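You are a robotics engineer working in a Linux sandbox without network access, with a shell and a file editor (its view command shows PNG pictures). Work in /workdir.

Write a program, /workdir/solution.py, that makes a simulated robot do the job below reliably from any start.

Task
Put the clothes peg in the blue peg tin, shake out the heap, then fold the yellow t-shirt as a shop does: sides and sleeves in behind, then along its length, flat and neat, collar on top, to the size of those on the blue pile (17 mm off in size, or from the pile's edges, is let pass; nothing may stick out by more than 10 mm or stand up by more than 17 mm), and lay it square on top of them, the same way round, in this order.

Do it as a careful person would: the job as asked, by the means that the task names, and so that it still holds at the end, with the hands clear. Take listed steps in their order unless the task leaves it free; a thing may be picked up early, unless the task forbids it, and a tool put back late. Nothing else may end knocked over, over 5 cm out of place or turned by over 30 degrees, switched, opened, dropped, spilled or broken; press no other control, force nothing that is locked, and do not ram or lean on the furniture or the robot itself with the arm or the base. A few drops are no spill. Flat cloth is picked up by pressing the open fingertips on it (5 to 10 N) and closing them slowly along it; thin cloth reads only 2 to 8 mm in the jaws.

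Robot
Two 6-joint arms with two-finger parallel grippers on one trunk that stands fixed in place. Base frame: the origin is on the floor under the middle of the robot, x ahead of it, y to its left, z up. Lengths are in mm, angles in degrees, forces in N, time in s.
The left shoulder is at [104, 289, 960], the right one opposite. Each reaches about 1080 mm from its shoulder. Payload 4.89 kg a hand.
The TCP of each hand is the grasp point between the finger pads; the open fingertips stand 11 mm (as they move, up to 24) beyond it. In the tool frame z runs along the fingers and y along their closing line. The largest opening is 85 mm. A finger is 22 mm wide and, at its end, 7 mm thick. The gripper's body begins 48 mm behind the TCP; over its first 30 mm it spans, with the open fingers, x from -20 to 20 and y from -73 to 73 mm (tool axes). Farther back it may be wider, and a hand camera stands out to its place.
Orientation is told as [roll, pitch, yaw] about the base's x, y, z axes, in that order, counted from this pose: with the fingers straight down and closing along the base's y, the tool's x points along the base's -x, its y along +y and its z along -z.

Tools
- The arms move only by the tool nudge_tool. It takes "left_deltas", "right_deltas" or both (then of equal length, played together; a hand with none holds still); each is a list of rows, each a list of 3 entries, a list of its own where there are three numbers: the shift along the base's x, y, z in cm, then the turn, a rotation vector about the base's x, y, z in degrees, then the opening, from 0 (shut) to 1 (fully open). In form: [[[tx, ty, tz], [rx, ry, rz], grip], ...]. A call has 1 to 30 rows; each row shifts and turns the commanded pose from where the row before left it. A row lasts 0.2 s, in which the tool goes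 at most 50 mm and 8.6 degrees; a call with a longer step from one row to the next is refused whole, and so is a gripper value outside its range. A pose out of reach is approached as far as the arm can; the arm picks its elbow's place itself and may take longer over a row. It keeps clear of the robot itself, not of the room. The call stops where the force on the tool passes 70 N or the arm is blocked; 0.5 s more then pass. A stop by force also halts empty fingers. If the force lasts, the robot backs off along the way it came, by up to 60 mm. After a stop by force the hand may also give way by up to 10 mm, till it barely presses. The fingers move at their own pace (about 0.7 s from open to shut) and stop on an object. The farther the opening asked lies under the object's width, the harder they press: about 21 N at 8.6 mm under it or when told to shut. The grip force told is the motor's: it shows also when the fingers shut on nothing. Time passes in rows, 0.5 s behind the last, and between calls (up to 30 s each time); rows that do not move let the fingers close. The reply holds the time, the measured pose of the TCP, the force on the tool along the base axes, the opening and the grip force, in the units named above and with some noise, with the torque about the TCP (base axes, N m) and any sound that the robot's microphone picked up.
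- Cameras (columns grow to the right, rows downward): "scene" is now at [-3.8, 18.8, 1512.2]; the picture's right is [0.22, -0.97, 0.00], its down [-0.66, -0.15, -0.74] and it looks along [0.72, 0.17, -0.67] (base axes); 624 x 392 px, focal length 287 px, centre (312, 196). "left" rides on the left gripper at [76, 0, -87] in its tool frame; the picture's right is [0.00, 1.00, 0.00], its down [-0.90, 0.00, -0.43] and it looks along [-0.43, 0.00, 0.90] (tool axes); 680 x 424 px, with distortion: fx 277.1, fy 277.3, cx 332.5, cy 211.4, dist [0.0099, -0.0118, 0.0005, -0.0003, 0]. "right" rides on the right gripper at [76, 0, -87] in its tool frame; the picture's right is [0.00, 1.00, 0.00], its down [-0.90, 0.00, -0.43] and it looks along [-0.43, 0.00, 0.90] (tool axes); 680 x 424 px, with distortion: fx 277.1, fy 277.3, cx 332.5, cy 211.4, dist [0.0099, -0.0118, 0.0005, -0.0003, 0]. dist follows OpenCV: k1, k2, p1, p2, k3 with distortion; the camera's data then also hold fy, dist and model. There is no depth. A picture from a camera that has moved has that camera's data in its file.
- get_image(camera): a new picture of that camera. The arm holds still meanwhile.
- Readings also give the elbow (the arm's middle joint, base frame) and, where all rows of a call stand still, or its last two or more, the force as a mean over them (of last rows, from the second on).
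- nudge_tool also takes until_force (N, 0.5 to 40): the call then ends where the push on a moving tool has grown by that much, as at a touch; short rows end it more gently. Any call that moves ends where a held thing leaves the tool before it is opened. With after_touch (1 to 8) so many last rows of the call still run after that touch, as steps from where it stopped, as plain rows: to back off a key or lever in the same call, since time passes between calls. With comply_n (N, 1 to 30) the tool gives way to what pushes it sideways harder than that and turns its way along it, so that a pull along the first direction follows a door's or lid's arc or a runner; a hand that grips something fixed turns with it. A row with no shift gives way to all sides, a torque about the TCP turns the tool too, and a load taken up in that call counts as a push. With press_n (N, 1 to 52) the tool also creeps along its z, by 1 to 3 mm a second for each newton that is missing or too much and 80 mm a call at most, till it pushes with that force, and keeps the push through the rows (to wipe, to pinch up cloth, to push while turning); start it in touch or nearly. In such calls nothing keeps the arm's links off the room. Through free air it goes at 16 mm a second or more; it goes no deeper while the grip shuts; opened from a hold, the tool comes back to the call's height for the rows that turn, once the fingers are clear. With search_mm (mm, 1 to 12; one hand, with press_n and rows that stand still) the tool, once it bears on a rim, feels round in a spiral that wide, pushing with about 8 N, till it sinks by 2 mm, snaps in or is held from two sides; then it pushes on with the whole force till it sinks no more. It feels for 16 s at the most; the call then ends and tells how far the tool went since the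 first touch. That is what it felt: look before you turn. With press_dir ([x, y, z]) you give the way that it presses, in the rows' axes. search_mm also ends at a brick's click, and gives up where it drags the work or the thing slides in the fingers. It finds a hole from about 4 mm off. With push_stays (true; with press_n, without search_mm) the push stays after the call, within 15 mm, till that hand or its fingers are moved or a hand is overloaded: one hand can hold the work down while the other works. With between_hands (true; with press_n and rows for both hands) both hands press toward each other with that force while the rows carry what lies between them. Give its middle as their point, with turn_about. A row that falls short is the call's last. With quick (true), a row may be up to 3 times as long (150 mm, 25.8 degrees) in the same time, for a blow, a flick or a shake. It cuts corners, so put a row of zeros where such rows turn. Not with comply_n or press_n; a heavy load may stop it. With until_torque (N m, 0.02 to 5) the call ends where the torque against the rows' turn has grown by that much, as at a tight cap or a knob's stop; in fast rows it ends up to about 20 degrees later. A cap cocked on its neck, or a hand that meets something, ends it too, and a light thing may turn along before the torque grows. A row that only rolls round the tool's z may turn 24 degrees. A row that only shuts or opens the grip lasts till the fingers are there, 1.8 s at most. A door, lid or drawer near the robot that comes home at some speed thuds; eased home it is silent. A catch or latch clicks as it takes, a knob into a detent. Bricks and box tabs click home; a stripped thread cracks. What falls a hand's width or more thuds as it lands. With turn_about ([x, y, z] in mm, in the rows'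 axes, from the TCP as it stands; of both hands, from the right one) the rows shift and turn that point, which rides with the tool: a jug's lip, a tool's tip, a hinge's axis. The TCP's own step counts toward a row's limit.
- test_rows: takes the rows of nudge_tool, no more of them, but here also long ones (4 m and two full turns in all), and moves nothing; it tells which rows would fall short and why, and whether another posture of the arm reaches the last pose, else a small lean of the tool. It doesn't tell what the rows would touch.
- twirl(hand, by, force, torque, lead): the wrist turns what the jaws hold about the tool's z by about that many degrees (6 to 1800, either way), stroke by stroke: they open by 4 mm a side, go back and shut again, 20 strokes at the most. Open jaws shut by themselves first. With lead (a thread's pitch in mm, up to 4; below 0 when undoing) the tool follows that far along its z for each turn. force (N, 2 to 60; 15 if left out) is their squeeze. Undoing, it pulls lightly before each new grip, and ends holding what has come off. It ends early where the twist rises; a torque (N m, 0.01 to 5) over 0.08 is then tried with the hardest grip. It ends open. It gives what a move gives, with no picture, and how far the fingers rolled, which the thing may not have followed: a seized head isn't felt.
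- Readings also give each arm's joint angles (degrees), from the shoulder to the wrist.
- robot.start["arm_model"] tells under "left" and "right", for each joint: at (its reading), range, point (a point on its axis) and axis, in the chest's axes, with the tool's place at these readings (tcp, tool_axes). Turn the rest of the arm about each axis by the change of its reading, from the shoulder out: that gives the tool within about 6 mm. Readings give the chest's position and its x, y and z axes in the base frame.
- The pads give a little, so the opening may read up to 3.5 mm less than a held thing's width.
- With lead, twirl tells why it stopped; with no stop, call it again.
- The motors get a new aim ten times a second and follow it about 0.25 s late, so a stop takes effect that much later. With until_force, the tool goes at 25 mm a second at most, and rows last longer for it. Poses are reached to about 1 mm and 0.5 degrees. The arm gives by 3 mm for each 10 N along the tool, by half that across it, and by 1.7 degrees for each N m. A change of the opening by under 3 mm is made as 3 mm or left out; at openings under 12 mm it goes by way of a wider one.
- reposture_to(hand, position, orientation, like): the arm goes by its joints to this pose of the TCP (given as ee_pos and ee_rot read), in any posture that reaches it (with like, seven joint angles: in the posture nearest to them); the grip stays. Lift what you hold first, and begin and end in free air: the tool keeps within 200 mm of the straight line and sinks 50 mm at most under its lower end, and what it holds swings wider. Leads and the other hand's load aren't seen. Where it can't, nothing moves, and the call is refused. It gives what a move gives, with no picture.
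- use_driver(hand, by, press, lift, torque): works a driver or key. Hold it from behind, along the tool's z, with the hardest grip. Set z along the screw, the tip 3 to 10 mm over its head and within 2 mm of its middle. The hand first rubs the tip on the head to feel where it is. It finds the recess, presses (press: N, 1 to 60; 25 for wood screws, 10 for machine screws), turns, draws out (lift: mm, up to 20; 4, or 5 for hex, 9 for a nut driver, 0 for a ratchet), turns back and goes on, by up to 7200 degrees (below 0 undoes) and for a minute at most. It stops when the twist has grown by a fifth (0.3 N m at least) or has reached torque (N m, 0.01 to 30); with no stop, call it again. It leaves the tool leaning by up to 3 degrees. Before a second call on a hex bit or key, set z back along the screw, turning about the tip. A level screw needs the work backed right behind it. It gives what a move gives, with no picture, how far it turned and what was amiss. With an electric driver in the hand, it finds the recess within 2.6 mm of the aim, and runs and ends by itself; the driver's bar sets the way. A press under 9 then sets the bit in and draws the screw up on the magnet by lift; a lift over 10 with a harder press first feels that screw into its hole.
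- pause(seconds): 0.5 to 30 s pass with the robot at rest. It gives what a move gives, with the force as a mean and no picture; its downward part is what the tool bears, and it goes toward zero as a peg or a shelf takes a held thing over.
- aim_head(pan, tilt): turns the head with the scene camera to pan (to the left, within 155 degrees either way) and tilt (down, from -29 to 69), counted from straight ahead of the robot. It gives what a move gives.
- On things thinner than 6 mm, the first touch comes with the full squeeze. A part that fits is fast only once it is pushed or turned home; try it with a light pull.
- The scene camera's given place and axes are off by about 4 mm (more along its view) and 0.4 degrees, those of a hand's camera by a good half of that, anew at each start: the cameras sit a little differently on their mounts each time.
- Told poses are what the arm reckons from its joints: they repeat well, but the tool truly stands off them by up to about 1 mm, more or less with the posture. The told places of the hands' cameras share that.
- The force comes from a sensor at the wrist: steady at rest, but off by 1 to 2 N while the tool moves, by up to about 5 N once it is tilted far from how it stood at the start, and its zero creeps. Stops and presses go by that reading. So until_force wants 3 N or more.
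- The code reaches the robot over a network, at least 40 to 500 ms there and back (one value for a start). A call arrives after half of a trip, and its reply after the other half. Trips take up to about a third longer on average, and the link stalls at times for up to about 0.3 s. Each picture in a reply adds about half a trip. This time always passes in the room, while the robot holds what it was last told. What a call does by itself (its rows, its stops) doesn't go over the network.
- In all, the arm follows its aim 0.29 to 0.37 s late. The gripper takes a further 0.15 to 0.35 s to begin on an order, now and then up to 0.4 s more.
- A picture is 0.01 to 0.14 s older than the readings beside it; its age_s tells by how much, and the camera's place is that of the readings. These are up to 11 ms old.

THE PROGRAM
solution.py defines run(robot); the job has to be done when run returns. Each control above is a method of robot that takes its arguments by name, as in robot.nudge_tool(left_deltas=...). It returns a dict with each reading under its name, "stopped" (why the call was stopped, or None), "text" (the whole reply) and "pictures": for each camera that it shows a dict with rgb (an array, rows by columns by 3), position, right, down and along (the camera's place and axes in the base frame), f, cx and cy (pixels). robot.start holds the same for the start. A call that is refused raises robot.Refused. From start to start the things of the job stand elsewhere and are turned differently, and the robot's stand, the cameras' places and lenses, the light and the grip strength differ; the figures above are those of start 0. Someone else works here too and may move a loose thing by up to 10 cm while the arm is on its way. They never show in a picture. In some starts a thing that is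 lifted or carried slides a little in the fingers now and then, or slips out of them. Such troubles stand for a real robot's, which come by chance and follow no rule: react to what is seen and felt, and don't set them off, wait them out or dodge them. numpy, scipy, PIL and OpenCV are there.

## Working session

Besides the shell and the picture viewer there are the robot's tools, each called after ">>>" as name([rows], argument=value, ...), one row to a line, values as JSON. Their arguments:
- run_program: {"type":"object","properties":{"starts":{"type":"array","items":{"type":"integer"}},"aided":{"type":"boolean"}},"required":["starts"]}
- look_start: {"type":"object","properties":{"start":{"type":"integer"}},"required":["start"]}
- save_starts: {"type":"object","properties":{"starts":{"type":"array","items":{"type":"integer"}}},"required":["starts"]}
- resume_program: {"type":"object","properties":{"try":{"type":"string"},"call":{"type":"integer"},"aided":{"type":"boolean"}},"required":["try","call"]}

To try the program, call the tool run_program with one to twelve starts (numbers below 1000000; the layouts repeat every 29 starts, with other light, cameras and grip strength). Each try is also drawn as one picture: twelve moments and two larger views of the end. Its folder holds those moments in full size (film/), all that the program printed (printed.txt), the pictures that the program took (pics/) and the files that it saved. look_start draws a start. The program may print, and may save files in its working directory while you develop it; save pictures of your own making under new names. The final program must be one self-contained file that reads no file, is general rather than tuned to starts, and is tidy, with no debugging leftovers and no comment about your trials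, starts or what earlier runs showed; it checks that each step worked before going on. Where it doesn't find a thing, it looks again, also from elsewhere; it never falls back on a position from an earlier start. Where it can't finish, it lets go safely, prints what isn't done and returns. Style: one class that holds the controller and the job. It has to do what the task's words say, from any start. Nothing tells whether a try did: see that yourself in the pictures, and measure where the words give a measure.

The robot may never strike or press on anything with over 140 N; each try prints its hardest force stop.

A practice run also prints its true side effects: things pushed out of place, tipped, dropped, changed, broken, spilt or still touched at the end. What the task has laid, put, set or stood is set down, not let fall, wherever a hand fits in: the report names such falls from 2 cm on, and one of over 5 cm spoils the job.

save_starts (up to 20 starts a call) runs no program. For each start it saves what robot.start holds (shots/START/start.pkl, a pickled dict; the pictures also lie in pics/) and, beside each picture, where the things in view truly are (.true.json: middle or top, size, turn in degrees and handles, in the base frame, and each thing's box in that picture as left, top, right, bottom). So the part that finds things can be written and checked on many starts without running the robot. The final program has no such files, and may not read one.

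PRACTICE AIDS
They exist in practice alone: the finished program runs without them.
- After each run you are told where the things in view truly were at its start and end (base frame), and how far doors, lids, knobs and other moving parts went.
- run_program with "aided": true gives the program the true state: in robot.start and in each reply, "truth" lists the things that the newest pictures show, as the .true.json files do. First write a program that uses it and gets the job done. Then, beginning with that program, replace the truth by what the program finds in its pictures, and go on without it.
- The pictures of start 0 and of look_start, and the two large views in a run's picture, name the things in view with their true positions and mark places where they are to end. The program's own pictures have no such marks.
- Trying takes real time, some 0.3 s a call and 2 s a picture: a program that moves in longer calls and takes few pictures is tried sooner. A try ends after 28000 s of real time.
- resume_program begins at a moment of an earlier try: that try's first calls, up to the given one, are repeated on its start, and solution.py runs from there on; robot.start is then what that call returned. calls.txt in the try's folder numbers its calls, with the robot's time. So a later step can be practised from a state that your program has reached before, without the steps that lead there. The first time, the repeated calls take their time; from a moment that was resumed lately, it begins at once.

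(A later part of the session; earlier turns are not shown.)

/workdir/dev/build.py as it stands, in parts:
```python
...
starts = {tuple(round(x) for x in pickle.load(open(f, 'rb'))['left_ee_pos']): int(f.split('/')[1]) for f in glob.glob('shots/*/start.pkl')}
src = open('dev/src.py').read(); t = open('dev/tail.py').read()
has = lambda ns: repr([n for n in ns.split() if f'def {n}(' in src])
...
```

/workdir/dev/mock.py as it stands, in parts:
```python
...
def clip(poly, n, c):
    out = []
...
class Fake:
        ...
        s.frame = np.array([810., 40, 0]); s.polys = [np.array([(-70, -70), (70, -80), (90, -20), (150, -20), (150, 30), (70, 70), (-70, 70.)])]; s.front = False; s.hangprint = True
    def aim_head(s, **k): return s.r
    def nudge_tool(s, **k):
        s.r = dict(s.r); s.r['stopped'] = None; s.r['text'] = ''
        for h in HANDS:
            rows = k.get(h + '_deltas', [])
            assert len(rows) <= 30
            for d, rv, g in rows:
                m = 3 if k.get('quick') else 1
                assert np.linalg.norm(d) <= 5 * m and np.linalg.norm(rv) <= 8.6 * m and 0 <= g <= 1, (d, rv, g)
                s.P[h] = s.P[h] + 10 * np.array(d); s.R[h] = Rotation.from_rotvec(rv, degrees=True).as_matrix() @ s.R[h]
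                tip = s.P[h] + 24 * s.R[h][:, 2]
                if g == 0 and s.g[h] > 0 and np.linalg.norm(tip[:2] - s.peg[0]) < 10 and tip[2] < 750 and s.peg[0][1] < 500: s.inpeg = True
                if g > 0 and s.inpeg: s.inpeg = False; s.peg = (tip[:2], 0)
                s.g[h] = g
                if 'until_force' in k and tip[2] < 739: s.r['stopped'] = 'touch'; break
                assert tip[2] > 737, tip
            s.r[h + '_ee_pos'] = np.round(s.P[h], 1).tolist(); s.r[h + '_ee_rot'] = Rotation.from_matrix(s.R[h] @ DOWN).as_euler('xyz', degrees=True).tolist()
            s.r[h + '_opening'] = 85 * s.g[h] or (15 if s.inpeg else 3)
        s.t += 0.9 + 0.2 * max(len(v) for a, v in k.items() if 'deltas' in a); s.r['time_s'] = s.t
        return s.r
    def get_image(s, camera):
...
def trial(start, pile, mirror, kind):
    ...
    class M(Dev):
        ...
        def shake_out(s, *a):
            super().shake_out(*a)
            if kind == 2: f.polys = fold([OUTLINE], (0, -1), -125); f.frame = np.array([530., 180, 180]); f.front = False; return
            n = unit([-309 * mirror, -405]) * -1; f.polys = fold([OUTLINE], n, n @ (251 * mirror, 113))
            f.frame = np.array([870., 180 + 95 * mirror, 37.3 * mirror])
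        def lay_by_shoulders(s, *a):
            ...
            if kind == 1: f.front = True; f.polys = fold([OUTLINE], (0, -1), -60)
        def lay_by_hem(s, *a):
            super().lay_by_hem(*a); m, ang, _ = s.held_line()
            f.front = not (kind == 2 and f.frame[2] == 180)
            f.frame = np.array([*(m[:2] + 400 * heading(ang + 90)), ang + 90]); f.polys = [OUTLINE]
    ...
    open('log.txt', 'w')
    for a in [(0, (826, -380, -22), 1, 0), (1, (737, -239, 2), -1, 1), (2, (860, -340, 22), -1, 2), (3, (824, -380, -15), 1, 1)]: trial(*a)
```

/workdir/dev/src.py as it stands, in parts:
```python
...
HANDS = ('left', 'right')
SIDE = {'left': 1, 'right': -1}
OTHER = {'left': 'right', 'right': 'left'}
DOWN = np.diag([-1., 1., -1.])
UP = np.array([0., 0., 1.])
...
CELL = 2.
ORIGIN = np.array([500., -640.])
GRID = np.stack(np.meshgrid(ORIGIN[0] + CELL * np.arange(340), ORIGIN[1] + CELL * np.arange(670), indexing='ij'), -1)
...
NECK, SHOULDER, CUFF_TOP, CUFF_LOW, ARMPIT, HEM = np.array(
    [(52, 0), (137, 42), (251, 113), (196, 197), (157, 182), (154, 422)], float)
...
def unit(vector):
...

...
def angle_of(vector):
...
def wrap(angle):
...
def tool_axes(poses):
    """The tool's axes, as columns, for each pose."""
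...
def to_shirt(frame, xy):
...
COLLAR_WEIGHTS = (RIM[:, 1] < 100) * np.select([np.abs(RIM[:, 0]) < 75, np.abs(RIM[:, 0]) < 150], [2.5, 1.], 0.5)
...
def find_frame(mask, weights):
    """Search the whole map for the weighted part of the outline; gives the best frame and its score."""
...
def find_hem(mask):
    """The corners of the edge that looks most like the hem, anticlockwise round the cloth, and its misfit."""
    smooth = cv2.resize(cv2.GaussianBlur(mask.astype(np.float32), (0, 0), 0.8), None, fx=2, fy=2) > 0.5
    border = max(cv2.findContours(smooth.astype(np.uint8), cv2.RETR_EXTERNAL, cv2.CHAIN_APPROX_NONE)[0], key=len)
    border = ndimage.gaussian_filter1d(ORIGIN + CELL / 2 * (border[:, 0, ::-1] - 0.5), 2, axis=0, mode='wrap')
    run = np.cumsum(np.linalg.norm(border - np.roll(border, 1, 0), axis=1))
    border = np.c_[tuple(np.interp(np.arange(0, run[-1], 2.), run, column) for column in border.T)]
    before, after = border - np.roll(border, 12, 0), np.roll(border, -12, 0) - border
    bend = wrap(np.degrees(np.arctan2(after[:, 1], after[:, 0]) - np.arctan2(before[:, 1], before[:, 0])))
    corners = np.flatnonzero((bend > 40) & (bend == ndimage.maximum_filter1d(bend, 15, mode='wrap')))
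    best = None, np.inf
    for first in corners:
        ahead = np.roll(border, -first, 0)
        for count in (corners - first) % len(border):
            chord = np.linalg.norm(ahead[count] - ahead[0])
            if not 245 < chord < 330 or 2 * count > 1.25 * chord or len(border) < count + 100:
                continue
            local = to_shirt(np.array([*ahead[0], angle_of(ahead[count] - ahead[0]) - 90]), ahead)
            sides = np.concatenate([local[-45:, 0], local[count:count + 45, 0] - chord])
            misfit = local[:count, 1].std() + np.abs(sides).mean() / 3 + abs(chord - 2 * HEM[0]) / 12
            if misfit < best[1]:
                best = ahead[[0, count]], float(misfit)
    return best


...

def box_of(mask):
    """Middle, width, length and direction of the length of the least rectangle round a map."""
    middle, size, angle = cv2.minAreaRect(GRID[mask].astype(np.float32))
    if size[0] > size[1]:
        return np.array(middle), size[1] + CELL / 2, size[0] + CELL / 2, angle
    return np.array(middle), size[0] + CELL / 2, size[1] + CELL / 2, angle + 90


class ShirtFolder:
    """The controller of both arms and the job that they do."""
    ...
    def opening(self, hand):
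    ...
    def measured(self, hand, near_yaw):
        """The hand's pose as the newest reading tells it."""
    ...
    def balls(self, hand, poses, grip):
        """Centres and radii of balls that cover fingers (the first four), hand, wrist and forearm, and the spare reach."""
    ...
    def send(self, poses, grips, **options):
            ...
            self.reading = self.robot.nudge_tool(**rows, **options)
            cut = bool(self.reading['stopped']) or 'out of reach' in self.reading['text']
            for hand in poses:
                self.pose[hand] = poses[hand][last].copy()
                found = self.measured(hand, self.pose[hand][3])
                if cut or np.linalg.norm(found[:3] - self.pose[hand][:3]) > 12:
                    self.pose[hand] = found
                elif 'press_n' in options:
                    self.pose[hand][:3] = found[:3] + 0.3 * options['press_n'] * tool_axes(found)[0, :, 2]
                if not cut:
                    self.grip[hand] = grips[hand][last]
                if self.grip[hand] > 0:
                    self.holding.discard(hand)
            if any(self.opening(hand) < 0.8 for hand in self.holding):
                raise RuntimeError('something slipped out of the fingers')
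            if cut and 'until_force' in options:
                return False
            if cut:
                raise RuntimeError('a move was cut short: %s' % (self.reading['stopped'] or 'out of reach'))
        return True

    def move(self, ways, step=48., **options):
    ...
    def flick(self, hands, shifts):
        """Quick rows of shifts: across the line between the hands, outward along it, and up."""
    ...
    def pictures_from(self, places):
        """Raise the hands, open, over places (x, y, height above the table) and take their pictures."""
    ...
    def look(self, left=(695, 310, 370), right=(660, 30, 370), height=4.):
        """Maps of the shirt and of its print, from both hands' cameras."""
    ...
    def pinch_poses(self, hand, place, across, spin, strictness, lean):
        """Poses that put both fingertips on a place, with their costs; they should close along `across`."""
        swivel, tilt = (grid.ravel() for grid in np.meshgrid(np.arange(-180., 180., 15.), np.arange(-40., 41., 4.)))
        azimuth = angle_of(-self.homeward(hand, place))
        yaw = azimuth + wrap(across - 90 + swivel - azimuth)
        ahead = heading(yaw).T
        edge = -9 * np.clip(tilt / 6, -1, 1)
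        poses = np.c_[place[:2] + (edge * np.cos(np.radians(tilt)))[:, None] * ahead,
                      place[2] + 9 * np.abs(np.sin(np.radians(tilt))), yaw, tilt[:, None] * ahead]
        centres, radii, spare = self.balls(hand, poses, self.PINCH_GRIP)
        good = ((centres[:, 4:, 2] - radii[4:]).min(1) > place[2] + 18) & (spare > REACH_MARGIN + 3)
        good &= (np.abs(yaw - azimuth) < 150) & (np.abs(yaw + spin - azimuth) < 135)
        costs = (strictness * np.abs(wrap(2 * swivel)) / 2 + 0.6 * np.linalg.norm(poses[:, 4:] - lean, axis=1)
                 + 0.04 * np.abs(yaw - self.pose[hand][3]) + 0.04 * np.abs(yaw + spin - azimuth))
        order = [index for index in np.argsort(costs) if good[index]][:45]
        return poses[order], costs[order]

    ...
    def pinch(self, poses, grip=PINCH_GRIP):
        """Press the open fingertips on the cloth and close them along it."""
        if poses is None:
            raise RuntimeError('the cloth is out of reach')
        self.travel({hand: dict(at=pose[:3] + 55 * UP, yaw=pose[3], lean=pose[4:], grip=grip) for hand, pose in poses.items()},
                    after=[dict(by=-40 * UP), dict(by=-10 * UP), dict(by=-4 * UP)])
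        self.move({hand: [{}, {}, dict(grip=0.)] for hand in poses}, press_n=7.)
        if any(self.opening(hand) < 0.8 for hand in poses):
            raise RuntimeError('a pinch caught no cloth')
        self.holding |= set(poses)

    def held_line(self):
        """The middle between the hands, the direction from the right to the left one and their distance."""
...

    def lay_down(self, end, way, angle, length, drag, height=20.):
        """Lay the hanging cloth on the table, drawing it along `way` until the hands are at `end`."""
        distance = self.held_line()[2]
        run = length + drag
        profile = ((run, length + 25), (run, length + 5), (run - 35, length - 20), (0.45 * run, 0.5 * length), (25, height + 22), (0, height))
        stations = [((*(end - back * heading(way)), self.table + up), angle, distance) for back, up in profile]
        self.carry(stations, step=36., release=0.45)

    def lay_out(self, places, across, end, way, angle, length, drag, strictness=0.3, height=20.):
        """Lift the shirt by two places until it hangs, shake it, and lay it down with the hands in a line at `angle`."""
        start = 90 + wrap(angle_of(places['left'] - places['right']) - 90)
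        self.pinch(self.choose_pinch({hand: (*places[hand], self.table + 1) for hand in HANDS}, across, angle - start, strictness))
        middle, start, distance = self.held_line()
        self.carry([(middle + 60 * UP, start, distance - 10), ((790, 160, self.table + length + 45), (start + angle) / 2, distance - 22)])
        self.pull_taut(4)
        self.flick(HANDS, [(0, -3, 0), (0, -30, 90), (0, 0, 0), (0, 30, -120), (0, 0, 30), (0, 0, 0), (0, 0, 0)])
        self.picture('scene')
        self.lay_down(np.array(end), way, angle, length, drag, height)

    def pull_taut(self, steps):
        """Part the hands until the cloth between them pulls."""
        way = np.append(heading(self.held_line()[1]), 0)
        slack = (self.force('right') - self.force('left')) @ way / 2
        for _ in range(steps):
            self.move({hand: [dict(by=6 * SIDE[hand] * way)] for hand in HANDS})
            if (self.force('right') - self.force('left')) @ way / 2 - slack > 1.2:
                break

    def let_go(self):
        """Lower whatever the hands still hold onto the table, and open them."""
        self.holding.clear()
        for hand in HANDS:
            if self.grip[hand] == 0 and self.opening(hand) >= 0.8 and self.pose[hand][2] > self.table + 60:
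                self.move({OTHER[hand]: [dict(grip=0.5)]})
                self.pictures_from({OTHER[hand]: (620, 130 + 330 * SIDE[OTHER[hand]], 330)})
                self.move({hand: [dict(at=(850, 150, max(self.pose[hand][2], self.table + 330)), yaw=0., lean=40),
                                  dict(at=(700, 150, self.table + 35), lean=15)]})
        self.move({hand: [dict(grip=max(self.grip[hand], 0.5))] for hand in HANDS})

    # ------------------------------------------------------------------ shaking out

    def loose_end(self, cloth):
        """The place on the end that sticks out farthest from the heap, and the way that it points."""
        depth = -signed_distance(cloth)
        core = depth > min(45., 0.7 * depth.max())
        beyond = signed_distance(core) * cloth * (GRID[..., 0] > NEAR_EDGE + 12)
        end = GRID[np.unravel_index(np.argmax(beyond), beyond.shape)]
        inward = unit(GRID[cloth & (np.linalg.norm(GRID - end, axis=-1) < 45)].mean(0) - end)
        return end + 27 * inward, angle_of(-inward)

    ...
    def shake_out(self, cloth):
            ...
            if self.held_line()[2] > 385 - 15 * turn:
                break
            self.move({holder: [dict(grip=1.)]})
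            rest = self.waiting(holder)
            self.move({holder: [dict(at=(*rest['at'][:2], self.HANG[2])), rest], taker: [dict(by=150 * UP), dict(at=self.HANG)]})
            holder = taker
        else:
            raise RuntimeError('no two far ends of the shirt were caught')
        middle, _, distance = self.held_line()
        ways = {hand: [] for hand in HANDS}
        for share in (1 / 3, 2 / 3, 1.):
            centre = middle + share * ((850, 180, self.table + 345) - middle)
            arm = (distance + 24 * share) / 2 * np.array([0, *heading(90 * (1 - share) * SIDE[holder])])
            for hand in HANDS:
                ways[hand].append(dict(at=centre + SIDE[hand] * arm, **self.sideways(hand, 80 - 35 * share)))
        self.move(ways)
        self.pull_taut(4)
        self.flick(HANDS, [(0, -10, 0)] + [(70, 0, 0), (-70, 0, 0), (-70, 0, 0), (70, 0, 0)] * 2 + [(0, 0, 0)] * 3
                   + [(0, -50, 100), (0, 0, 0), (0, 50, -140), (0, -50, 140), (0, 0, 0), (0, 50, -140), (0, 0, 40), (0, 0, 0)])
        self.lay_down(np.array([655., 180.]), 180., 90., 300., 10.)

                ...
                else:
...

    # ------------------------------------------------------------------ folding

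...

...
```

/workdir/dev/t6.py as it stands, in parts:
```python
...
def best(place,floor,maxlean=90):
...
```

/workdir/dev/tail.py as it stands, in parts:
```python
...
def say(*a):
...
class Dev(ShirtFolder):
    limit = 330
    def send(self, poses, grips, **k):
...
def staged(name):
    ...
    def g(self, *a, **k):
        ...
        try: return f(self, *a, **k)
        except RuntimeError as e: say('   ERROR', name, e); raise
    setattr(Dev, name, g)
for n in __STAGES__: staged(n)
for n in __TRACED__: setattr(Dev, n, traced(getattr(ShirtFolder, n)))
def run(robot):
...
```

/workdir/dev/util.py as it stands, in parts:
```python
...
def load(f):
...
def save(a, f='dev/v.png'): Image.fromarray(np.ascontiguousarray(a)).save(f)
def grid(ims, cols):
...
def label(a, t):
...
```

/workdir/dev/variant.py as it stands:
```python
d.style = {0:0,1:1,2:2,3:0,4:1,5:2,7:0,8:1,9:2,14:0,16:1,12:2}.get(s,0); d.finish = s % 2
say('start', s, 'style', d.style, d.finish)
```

```bash
cd /workdir && cat > dev/t7.py <<'E'
import sys,re,pickle; sys.path.insert(0,'/workdir')
exec(open('dev/src.py').read()); exec(open('dev/util.py').read())
data=[]
for d in sorted(glob.glob('runs/01[12]_start*')):
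    tr={int(m[1]):eval(m[2]) for m in re.finditer(r"TRUTH (\d+) \{'camera': '\w+'\} (\{.*\})",open(d+'/log.txt').read())}
    for f in sorted(glob.glob(d+'/look_*.npz')):
        z=np.load(f); n=int(f[-7:-4])
        if str(z['stage'])!='shake_out': continue
        t=tr[max(k for k in tr if k<=n)]
        if t['top_z']>900: continue
        data.append((d[6:8]+'/'+d.split('start')[1]+'/%d'%n,z['cloth'],z['im'],t,find_frame(z['cloth'],COLLAR_WEIGHTS)))
pickle.dump(data,open('/tmp/so.pkl','wb'))
E
python dev/t7.py; cat > dev/t8.py <<'E'
import sys,re,pickle; sys.path.insert(0,'/workdir')
exec(open('dev/src.py').read()); exec(open('dev/util.py').read())
ims=[]; data=pickle.load(open('/tmp/so.pkl','rb')); print(len(data))
for name,cloth,im,t,(frame,score) in data:
    hem,mis=find_hem(cloth)
    if score>.595 or t['lies_open']>.6 and mis<9: continue
    im=im.astype(np.float32); im=np.clip(im*min(2.2,200/np.median(im[cloth][:,0])),0,255).astype(np.uint8); im[~cloth]//=2
    px=lambda p: np.round((np.asarray(p)[...,:2]-ORIGIN)/CELL)[...,::-1].astype(np.int32)
    for k,c in enumerate(t['own_corners']): cv2.circle(im,px(c),3,(0,0,255) if k<2 else (255,255,255),-1)
    cv2.circle(im,px(t['neck']),3,(0,160,0),-1)
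    if hem is not None: cv2.line(im,px(hem[0]),px(hem[1]),(255,0,0),1)
    im=cv2.resize(im[35:225,250:560][::-1,::-1],None,fx=.88,fy=.88,interpolation=cv2.INTER_AREA)
    ims.append(label(im,'%s c%.2f h%.1f'%(name,score,mis)))
save(grid(ims,6))
E
python dev/t8.py
```

```text
76
```

View /workdir/dev/v.png

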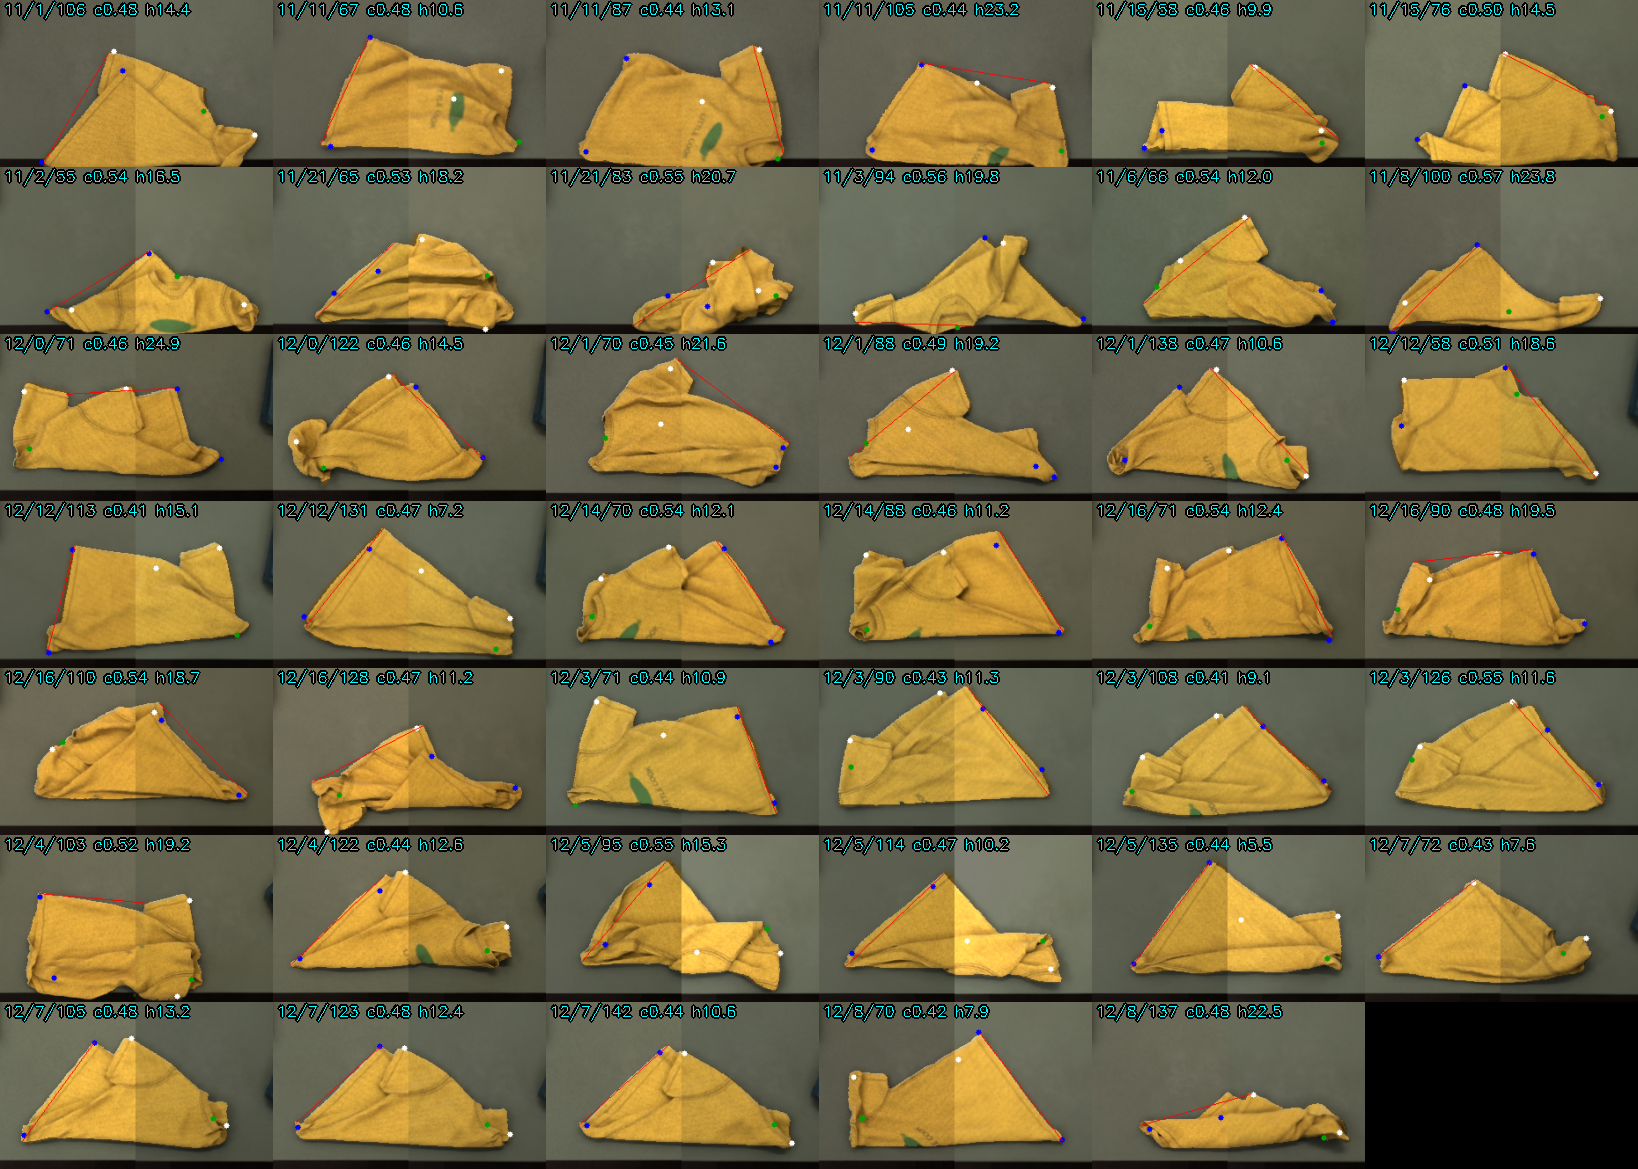

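```bash
cd /workdir && python - <<'E'
s=open('dev/src.py').read()
old=s[s.index("            if not 245 < chord < 330"):s.index("            if misfit < best[1]:")]
new='''            if not 200 < chord < 335 or 2 * count > 1.3 * chord or len(border) < count + 100:
                continue
            local = to_shirt(np.array([*ahead[0], angle_of(ahead[count] - ahead[0]) - 90]), ahead)
            skews = np.abs(local[-40:, 0]).mean(), np.abs(local[count:count + 40, 0] - chord).mean()
            misfit = local[:count, 1].std() + min(skews) / 4 + max(skews) / 16 + abs(chord - 2 * HEM[0]) / 22
'''
s=s.replace(old,new)
open('dev/src.py','w').write(s)
E
cat > dev/t9.py <<'E'
import sys,re,pickle; sys.path.insert(0,'/workdir')
exec(open('dev/src.py').read()); exec(open('dev/util.py').read())
data=pickle.load(open('/tmp/so.pkl','rb')); out=[]
for name,cloth,im,t,(frame,score) in data:
    hem,mis=find_hem(cloth); c=np.array(t['own_corners'])[:2,:2]
    e=min(np.linalg.norm(hem-c,axis=1).max(),np.linalg.norm(hem-c[::-1],axis=1).max()) if hem is not None else 999
    out.append((round(mis,1),name,'ok' if e<75 else 'BAD','C' if score>.595 else ''))
print(' '.join('%s:%s%s%s'%(o[0],o[1],'' if o[2]=='ok' else '!!',o[3]) for o in sorted(out)))
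for f in ['011_start15/look_107','011_start0/look_097','011_start0/look_084','011_start0/look_051','011_start2/look_087','011_start5/look_096','011_start5/look_065']: print(f,round(find_hem(np.load('runs/'+f+'.npz')['cloth'])[1],1))
E
python dev/t9.py; for s in 2 5 12; do grep -B4 -E "ERROR.*(hang|slipped)" runs/012_start$s/log.txt | grep -v TRUTH | cut -c1-260; echo; done
```

```text
3.1:12/2/37 3.5:11/1/38 3.5:12/5/135 3.6:11/2/37 3.6:11/3/45 4.2:11/1/88 4.2:12/4/37 4.3:12/3/37 4.9:12/1/37 4.9:12/8/70 5.0:12/16/37 5.4:12/7/72 5.8:12/12/131 6.0:12/14/37 6.5:12/3/108 6.6:12/5/114 7.3:12/7/142 7.5:11/15/58!! 7.9:11/11/67 8.0:12/3/71 8.0:12/4/103!! 8.0:12/8/105!!C 8.1:12/16/71 8.4:12/14/88 8.5:12/12/77!!C 8.6:11/1/106!! 8.6:12/7/123 8.8:12/1/138 8.9:11/15/94!!C 8.9:12/7/105 9.1:12/8/37!!C 9.2:11/0/71!!C 9.2:11/6/66!! 9.3:12/0/89!!C 9.3:12/7/38!!C 9.4:11/0/38!!C 9.4:11/11/124!!C 9.4:11/11/87 9.4:12/3/90 9.5:11/7/37!!C 9.5:11/8/69!!C 9.5:12/16/128!! 9.5:12/9/39!!C 9.6:12/0/38!!C 9.6:12/4/70!!C 9.7:12/14/70 9.7:12/2/96!!C 9.8:11/15/76!! 9.9:11/11/105 9.9:11/2/105!!C 10.1:11/8/37!!C 10.1:12/4/122 10.2:11/2/74!!C 10.3:11/5/83!!C 10.4:12/3/126!! 10.5:12/1/106!!C 10.6:12/14/106!!C 10.9:12/5/39!!C 11.6:11/5/39!!C 11.6:12/12/58!! 11.7:11/3/63!!C 11.7:12/12/113 11.8:12/1/88!! 12.1:11/1/57!!C 12.1:12/0/122 12.7:12/5/95 13.6:11/21/65!! 13.8:11/2/55 14.3:11/3/94!! 14.4:12/1/70!! 15.9:12/16/110 16.2:12/16/90!! 17.8:12/8/137!! 18.6:12/0/71!! 18.7:11/21/83!! 18.7:11/8/100
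011_start15/look_107 5.9
011_start0/look_097 2.2
011_start0/look_084 2.1
011_start0/look_051 4.7
011_start2/look_087 3.6
011_start5/look_096 3.4
011_start5/look_065 3.5
n=63 t=123.2 real=1135 rows=[6] [] stop=None L [763.2, 98.6, 1392.9] F[-2.4, -0.3, -3.8] o=5.5 R [809.0, 95.8, 1045.4] F[5.5, 2.9, 1.1] o=4.8 
n=64 t=124.9 real=1164 rows=[1] [] stop=None L [763.1, 98.6, 1392.9] F[-2.3, -0.3, -3.3] o=85.1 R [809.0, 95.8, 1045.2] F[5.6, 2.8, 0.8] o=4.8 
n=65 t=129.4 real=1246 rows=[16, 16] [] stop=None L [559.9, 311.1, 978.8] F[-2.4, 0.1, -3.5] o=85.1 R [762.2, 63.1, 1394.3] F[5.7, 2.7, 0.1] o=4.4 
n=66 t=131.5 real=1280 rows=[7] ['quick'] stop=None L [559.8, 311.1, 978.8] F[-2.3, 0.3, -3.3] o=85.1 R [762.5, 62.9, 1394.7] F[5.2, 2.7, 0.4] o=4.4 
   ERROR shake_out the shirt does not hang from the hand

n=66 t=147.7 real=1367 rows=[12, 12] [] stop=None L [836.9, 425.5, 1100.6] F[0.3, -5.1, -0.9] o=6.3 R [837.7, -65.9, 1101.8] F[0.0, 3.1, -2.7] o=2.4 
n=67 t=148.8 real=1381 rows=[1, 1] [] stop=None L [837.5, 431.7, 1100.7] F[-0.2, -5.0, -1.3] o=5.7 R [837.1, -71.6, 1101.5] F[0.0, 3.7, -1.9] o=2.4 
n=68 t=149.9 real=1394 rows=[1, 1] [] stop=None L [836.9, 437.1, 1100.2] F[0.1, -6.4, -1.0] o=5.7 R [837.4, -77.0, 1101.5] F[0.2, 4.4, -1.7] o=2.4 
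n=69 t=150.9 real=1410 rows=[20, 20] ['quick'] stop=stopped in row 1 (left hand): the held thing left the tool; the commanded pose is now the measured one L [837.8, 430.9, 1101.8] F[0.4, 0.1, -1.5] o=0.0 R [837.8, -71.1, 1101.8] F[-0.1, -0.9, -1.2] o=2.4 stopp
   ERROR shake_out something slipped out of the fingers

n=27 t=49.4 real=336 rows=[5] [] stop=None L [747.0, 182.1, 937.3] F[1.2, -0.7, 2.4] o=85.2 R [762.1, 63.0, 1392.6] F[0.1, -0.9, -0.2] o=3.2 
    lowest_point -> [817.2, 111.8, 908.0]
n=30 t=53.1 real=382 rows=[5] [] stop=None L [819.3, 109.4, 925.1] F[0.8, -0.3, 2.8] o=3.2 R [762.2, 63.1, 1392.5] F[0.0, -0.9, -0.1] o=3.2 
n=31 t=56.3 real=439 rows=[11, 11] [] stop=stopped in row 11 (right hand): the held thing left the tool; the commanded pose is now the measured one L [837.6, 439.6, 1102.1] F[0.6, -0.1, 1.0] o=3.2 R [837.5, -80.9, 1100.9] F[-0.6, -1.0, 0.5] o=0.0 stopped in ro
   ERROR shake_out something slipped out of the fingers
```

```bash
cd /workdir && python - <<'E'
s=open('dev/src.py').read()
def cut(a,b,new):
    global s
    i=s.index(a); j=s.index(b,i); s=s[:i]+new+s[j:]
def rep(a,b):
    global s
    assert a in s, a
    s=s.replace(a,b)
rep("np.arange(-40., 41., 4.)","np.arange(-48., 49., 4.)")
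rep("for hand in poses}, press_n=7.)","for hand in poses}, press_n=7., press_dir=[0., 0., -1.])")
rep("found[:3] + 0.3 * options['press_n'] * tool_axes(found)[0, :, 2]","found[:3] - 0.3 * options['press_n'] * UP")
rep("""            if cut and 'until_force' in options:""","""            if cut and ('until_force' in options or 'quick' in options):""")
rep("((790, 160, self.table + length + 45), (start + angle) / 2, distance - 22)])","((790, 140, self.table + length + 45), (start + angle) / 2, distance - 22)], lean=42.)")
rep("""        self.pull_taut(4)
        self.flick(HANDS, [(0, -3, 0)""","""        distance = self.pull_taut(4) - 6
        self.flick(HANDS, [(0, -3, 0)""")
rep("self.lay_down(np.array(end), way, angle, length, drag, height)","self.lay_down(np.array(end), way, angle, distance, length, drag, height)")
rep("def lay_down(self, end, way, angle, length, drag, height=20.):","def lay_down(self, end, way, angle, distance, length, drag, height=20.):")
rep("""        distance = self.held_line()[2]
        run = length + drag""","""        run = length + drag""")
rep('"""Part the hands until the cloth between them pulls."""','"""Part the hands until the cloth between them pulls; gives their distance."""')
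rep("""> 1.2:
                break
""","""> 1.2:
                break
        return self.held_line()[2]
""")
rep("arm = (distance + 24 * share) / 2","arm = distance / 2")
rep("(850, 180, self.table + 345)","(850, centre_y, self.table + 345)")
rep("        middle, _, distance = self.held_line()\n        ways = {hand: [] for hand in HANDS}\n","        middle, _, distance = self.held_line()\n        centre_y = max(115., self.pile[0][1] + 395)\n        ways = {hand: [] for hand in HANDS}\n")
rep("""        self.pull_taut(4)
        self.flick(HANDS, [(0, -10, 0)]""","""        distance = self.pull_taut(6) - 20
        self.flick(HANDS, [(0, -10, 0)]""")
rep("self.lay_down(np.array([655., 180.]), 180., 90., 300., 10.)","self.lay_down(np.array([650., centre_y]), 180., 90., distance, 300., 10.)")
cut("    def let_go(","    # ------------------------------------------------------------------ shaking",'''    def let_go(self):
        """Lower whatever the hands still hold onto the table, and open them."""
        self.holding.clear()
        holders = [hand for hand in HANDS if self.grip[hand] == 0 and self.opening(hand) >= 0.8 and self.pose[hand][2] > self.table + 60]
        if len(holders) == 2:
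            self.lay_down(np.array([660., 160.]), 180., 90., min(self.held_line()[2], 440.) - 10, 320., 0.)
        elif holders:
            hand = holders[0]
            self.move({OTHER[hand]: [dict(grip=0.5)]})
            self.pictures_from({OTHER[hand]: (620, 130 + 330 * SIDE[OTHER[hand]], 330)})
            self.move({hand: [dict(at=(900, 130, max(self.pose[hand][2], self.table + 400)), yaw=0., lean=40),
                              dict(at=(680, 130, self.table + 30), lean=15)]})
        self.move({hand: [dict(grip=max(self.grip[hand], 0.5))] for hand in HANDS})

''')
cut("    def lay_by_hem(","    # ------------------------------------------------------------------ folding",'''    def lay_by_hem(self, cloth, corners, face_up):
        """Lay the shirt out from a hold at its hem; face up, if the hands can take the corners that way round."""
        along = unit(corners[1] - corners[0])
        places = [within_corner(cloth, corner) for corner in corners]
        left = int(along[1] > 0) if abs(along[1]) > 0.45 else int(face_up)
        self.lay_out({'left': places[left], 'right': places[1 - left]}, angle_of(along) + 90, (800., -15.), -90., 0., 390., 20., 0.15)

    def spread(self):
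        """Get the shirt to lie flat and face up with its collar to the left; gives its frame and its hem's corners."""
        self.robot.aim_head(pan=5, tilt=28)
        tried = []
        for attempt in range(20):
            try:
                cloth, motif = self.look() if attempt else self.look(left=(830, 250, 300), right=(790, -130, 300))
                face_up = motif.sum() * CELL ** 2 > 900
                corners, misfit = find_hem(cloth)
                frame, score = find_frame(cloth, COLLAR_WEIGHTS)
                if misfit < 6.5 and face_up and score > 0.6 and abs(wrap(frame[2] - 90)) < 25:
                    if (np.abs(to_shirt(frame, corners.mean(0)) - (0, HEM[1])) < (70, 20)).all():
                        return frame, corners
                choices = ['hem'] * (misfit < 6.5) + ['shoulders'] * (score > 0.595) + ['hem'] * (misfit < 13)
                step = next((step for step in choices if attempt and tried[-3:].count(step) < 3), 'ends')
                tried.append(step)
                if step == 'hem':
                    self.lay_by_hem(cloth, corners, face_up)
                elif step == 'shoulders':
                    self.lay_by_shoulders(cloth, frame)
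                else:
                    self.shake_out(cloth)
            except RuntimeError:
                self.let_go()
        raise RuntimeError('the shirt did not come to lie flat')

''')
rep("def box_of(mask):",'''def within_corner(mask, corner):
    """The place for a pinch in a corner of the cloth."""
    return corner + 27 * unit(GRID[mask & (np.linalg.norm(GRID - corner, axis=-1) < 45)].mean(0) - corner)


def box_of(mask):''')
rep("""        inward = unit(GRID[cloth & (np.linalg.norm(GRID - end, axis=-1) < 45)].mean(0) - end)
        return end + 27 * inward, angle_of(-inward)""","""        place = within_corner(cloth, end)
        return place, angle_of(end - place)""")
open('dev/src.py','w').write(s)
t=open('dev/tail.py').read()
t=t.replace("except RuntimeError as e: say('   ERROR', name, e); raise","""except RuntimeError as e:
            say('   ERROR', name, e)
            if name != 'shake_out' and ('cut short' in str(e) or 'place is out' in str(e)) and 'held thing' not in str(e): raise ValueError(str(e))
            raise""")
t=t.replace("limit = 330","limit = 300")
open('dev/tail.py','w').write(t)
m=open('dev/mock.py').read()
m=m.replace("                assert tip[2] > 737, tip\n","""                assert tip[2] > 737, tip
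                s.r[h + '_ee_pos'] = s.P[h].tolist(); s.r[h + '_ee_rot'] = Rotation.from_matrix(s.R[h] @ DOWN).as_euler('xyz', degrees=True).tolist()
                s.F.reading = s.r; sp = s.F.balls(h, s.F.measured(h, 0), 0)[2][0]
                if sp < 8: print('SPARE', h, round(sp), np.round(tip), list(k))
""").replace("    def aim_head(","        s.F = ShirtFolder(s)\n    def aim_head(")
m=m.replace("[870., 180 + 95 * mirror,","[870., max(115, pile[1] + 395) + 125 * mirror,").replace("[530., 180, 180]","[500., 180, 180]")
m=m.replace("(3, (824, -380, -15), 1, 1)","(3, (824, -218, -15), 1, 1)")
open('dev/mock.py','w').write(m)
E
python dev/build.py && python dev/mock.py 2>&1 | grep -v -i "warn\|fillPoly"; grep -E "ERROR|GAP" /tmp/m/log.txt | sort | uniq -c; grep -A1 "== lay_by_sh" /tmp/m/log.txt | grep choose
```

```text
0 sim 214 calls 107 cpu 3.4
1 sim 203 calls 106 cpu 3.0
2 sim 216 calls 107 cpu 3.3
3 sim 206 calls 105 cpu 3.0
      2     GAP 10
    choose_pinch -> {'left': [748.4, 303.9, 741.0, 127.5, -0.0, 0.0], 'right': [908.8, 105.3, 746.3, 172.5, -35.7, 4.7]}
    choose_pinch -> {'left': [900.7, 168.1, 741.0, 52.6, 0.0, 0.0], 'right': [748.1, -29.9, 741.0, 52.6, 0.0, 0.0]}
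    choose_pinch -> {'left': [746.4, 366.0, 741.0, 127.7, -0.0, 0.0], 'right': [905.5, 175.4, 746.3, 52.7, -21.8, -28.6]}
```

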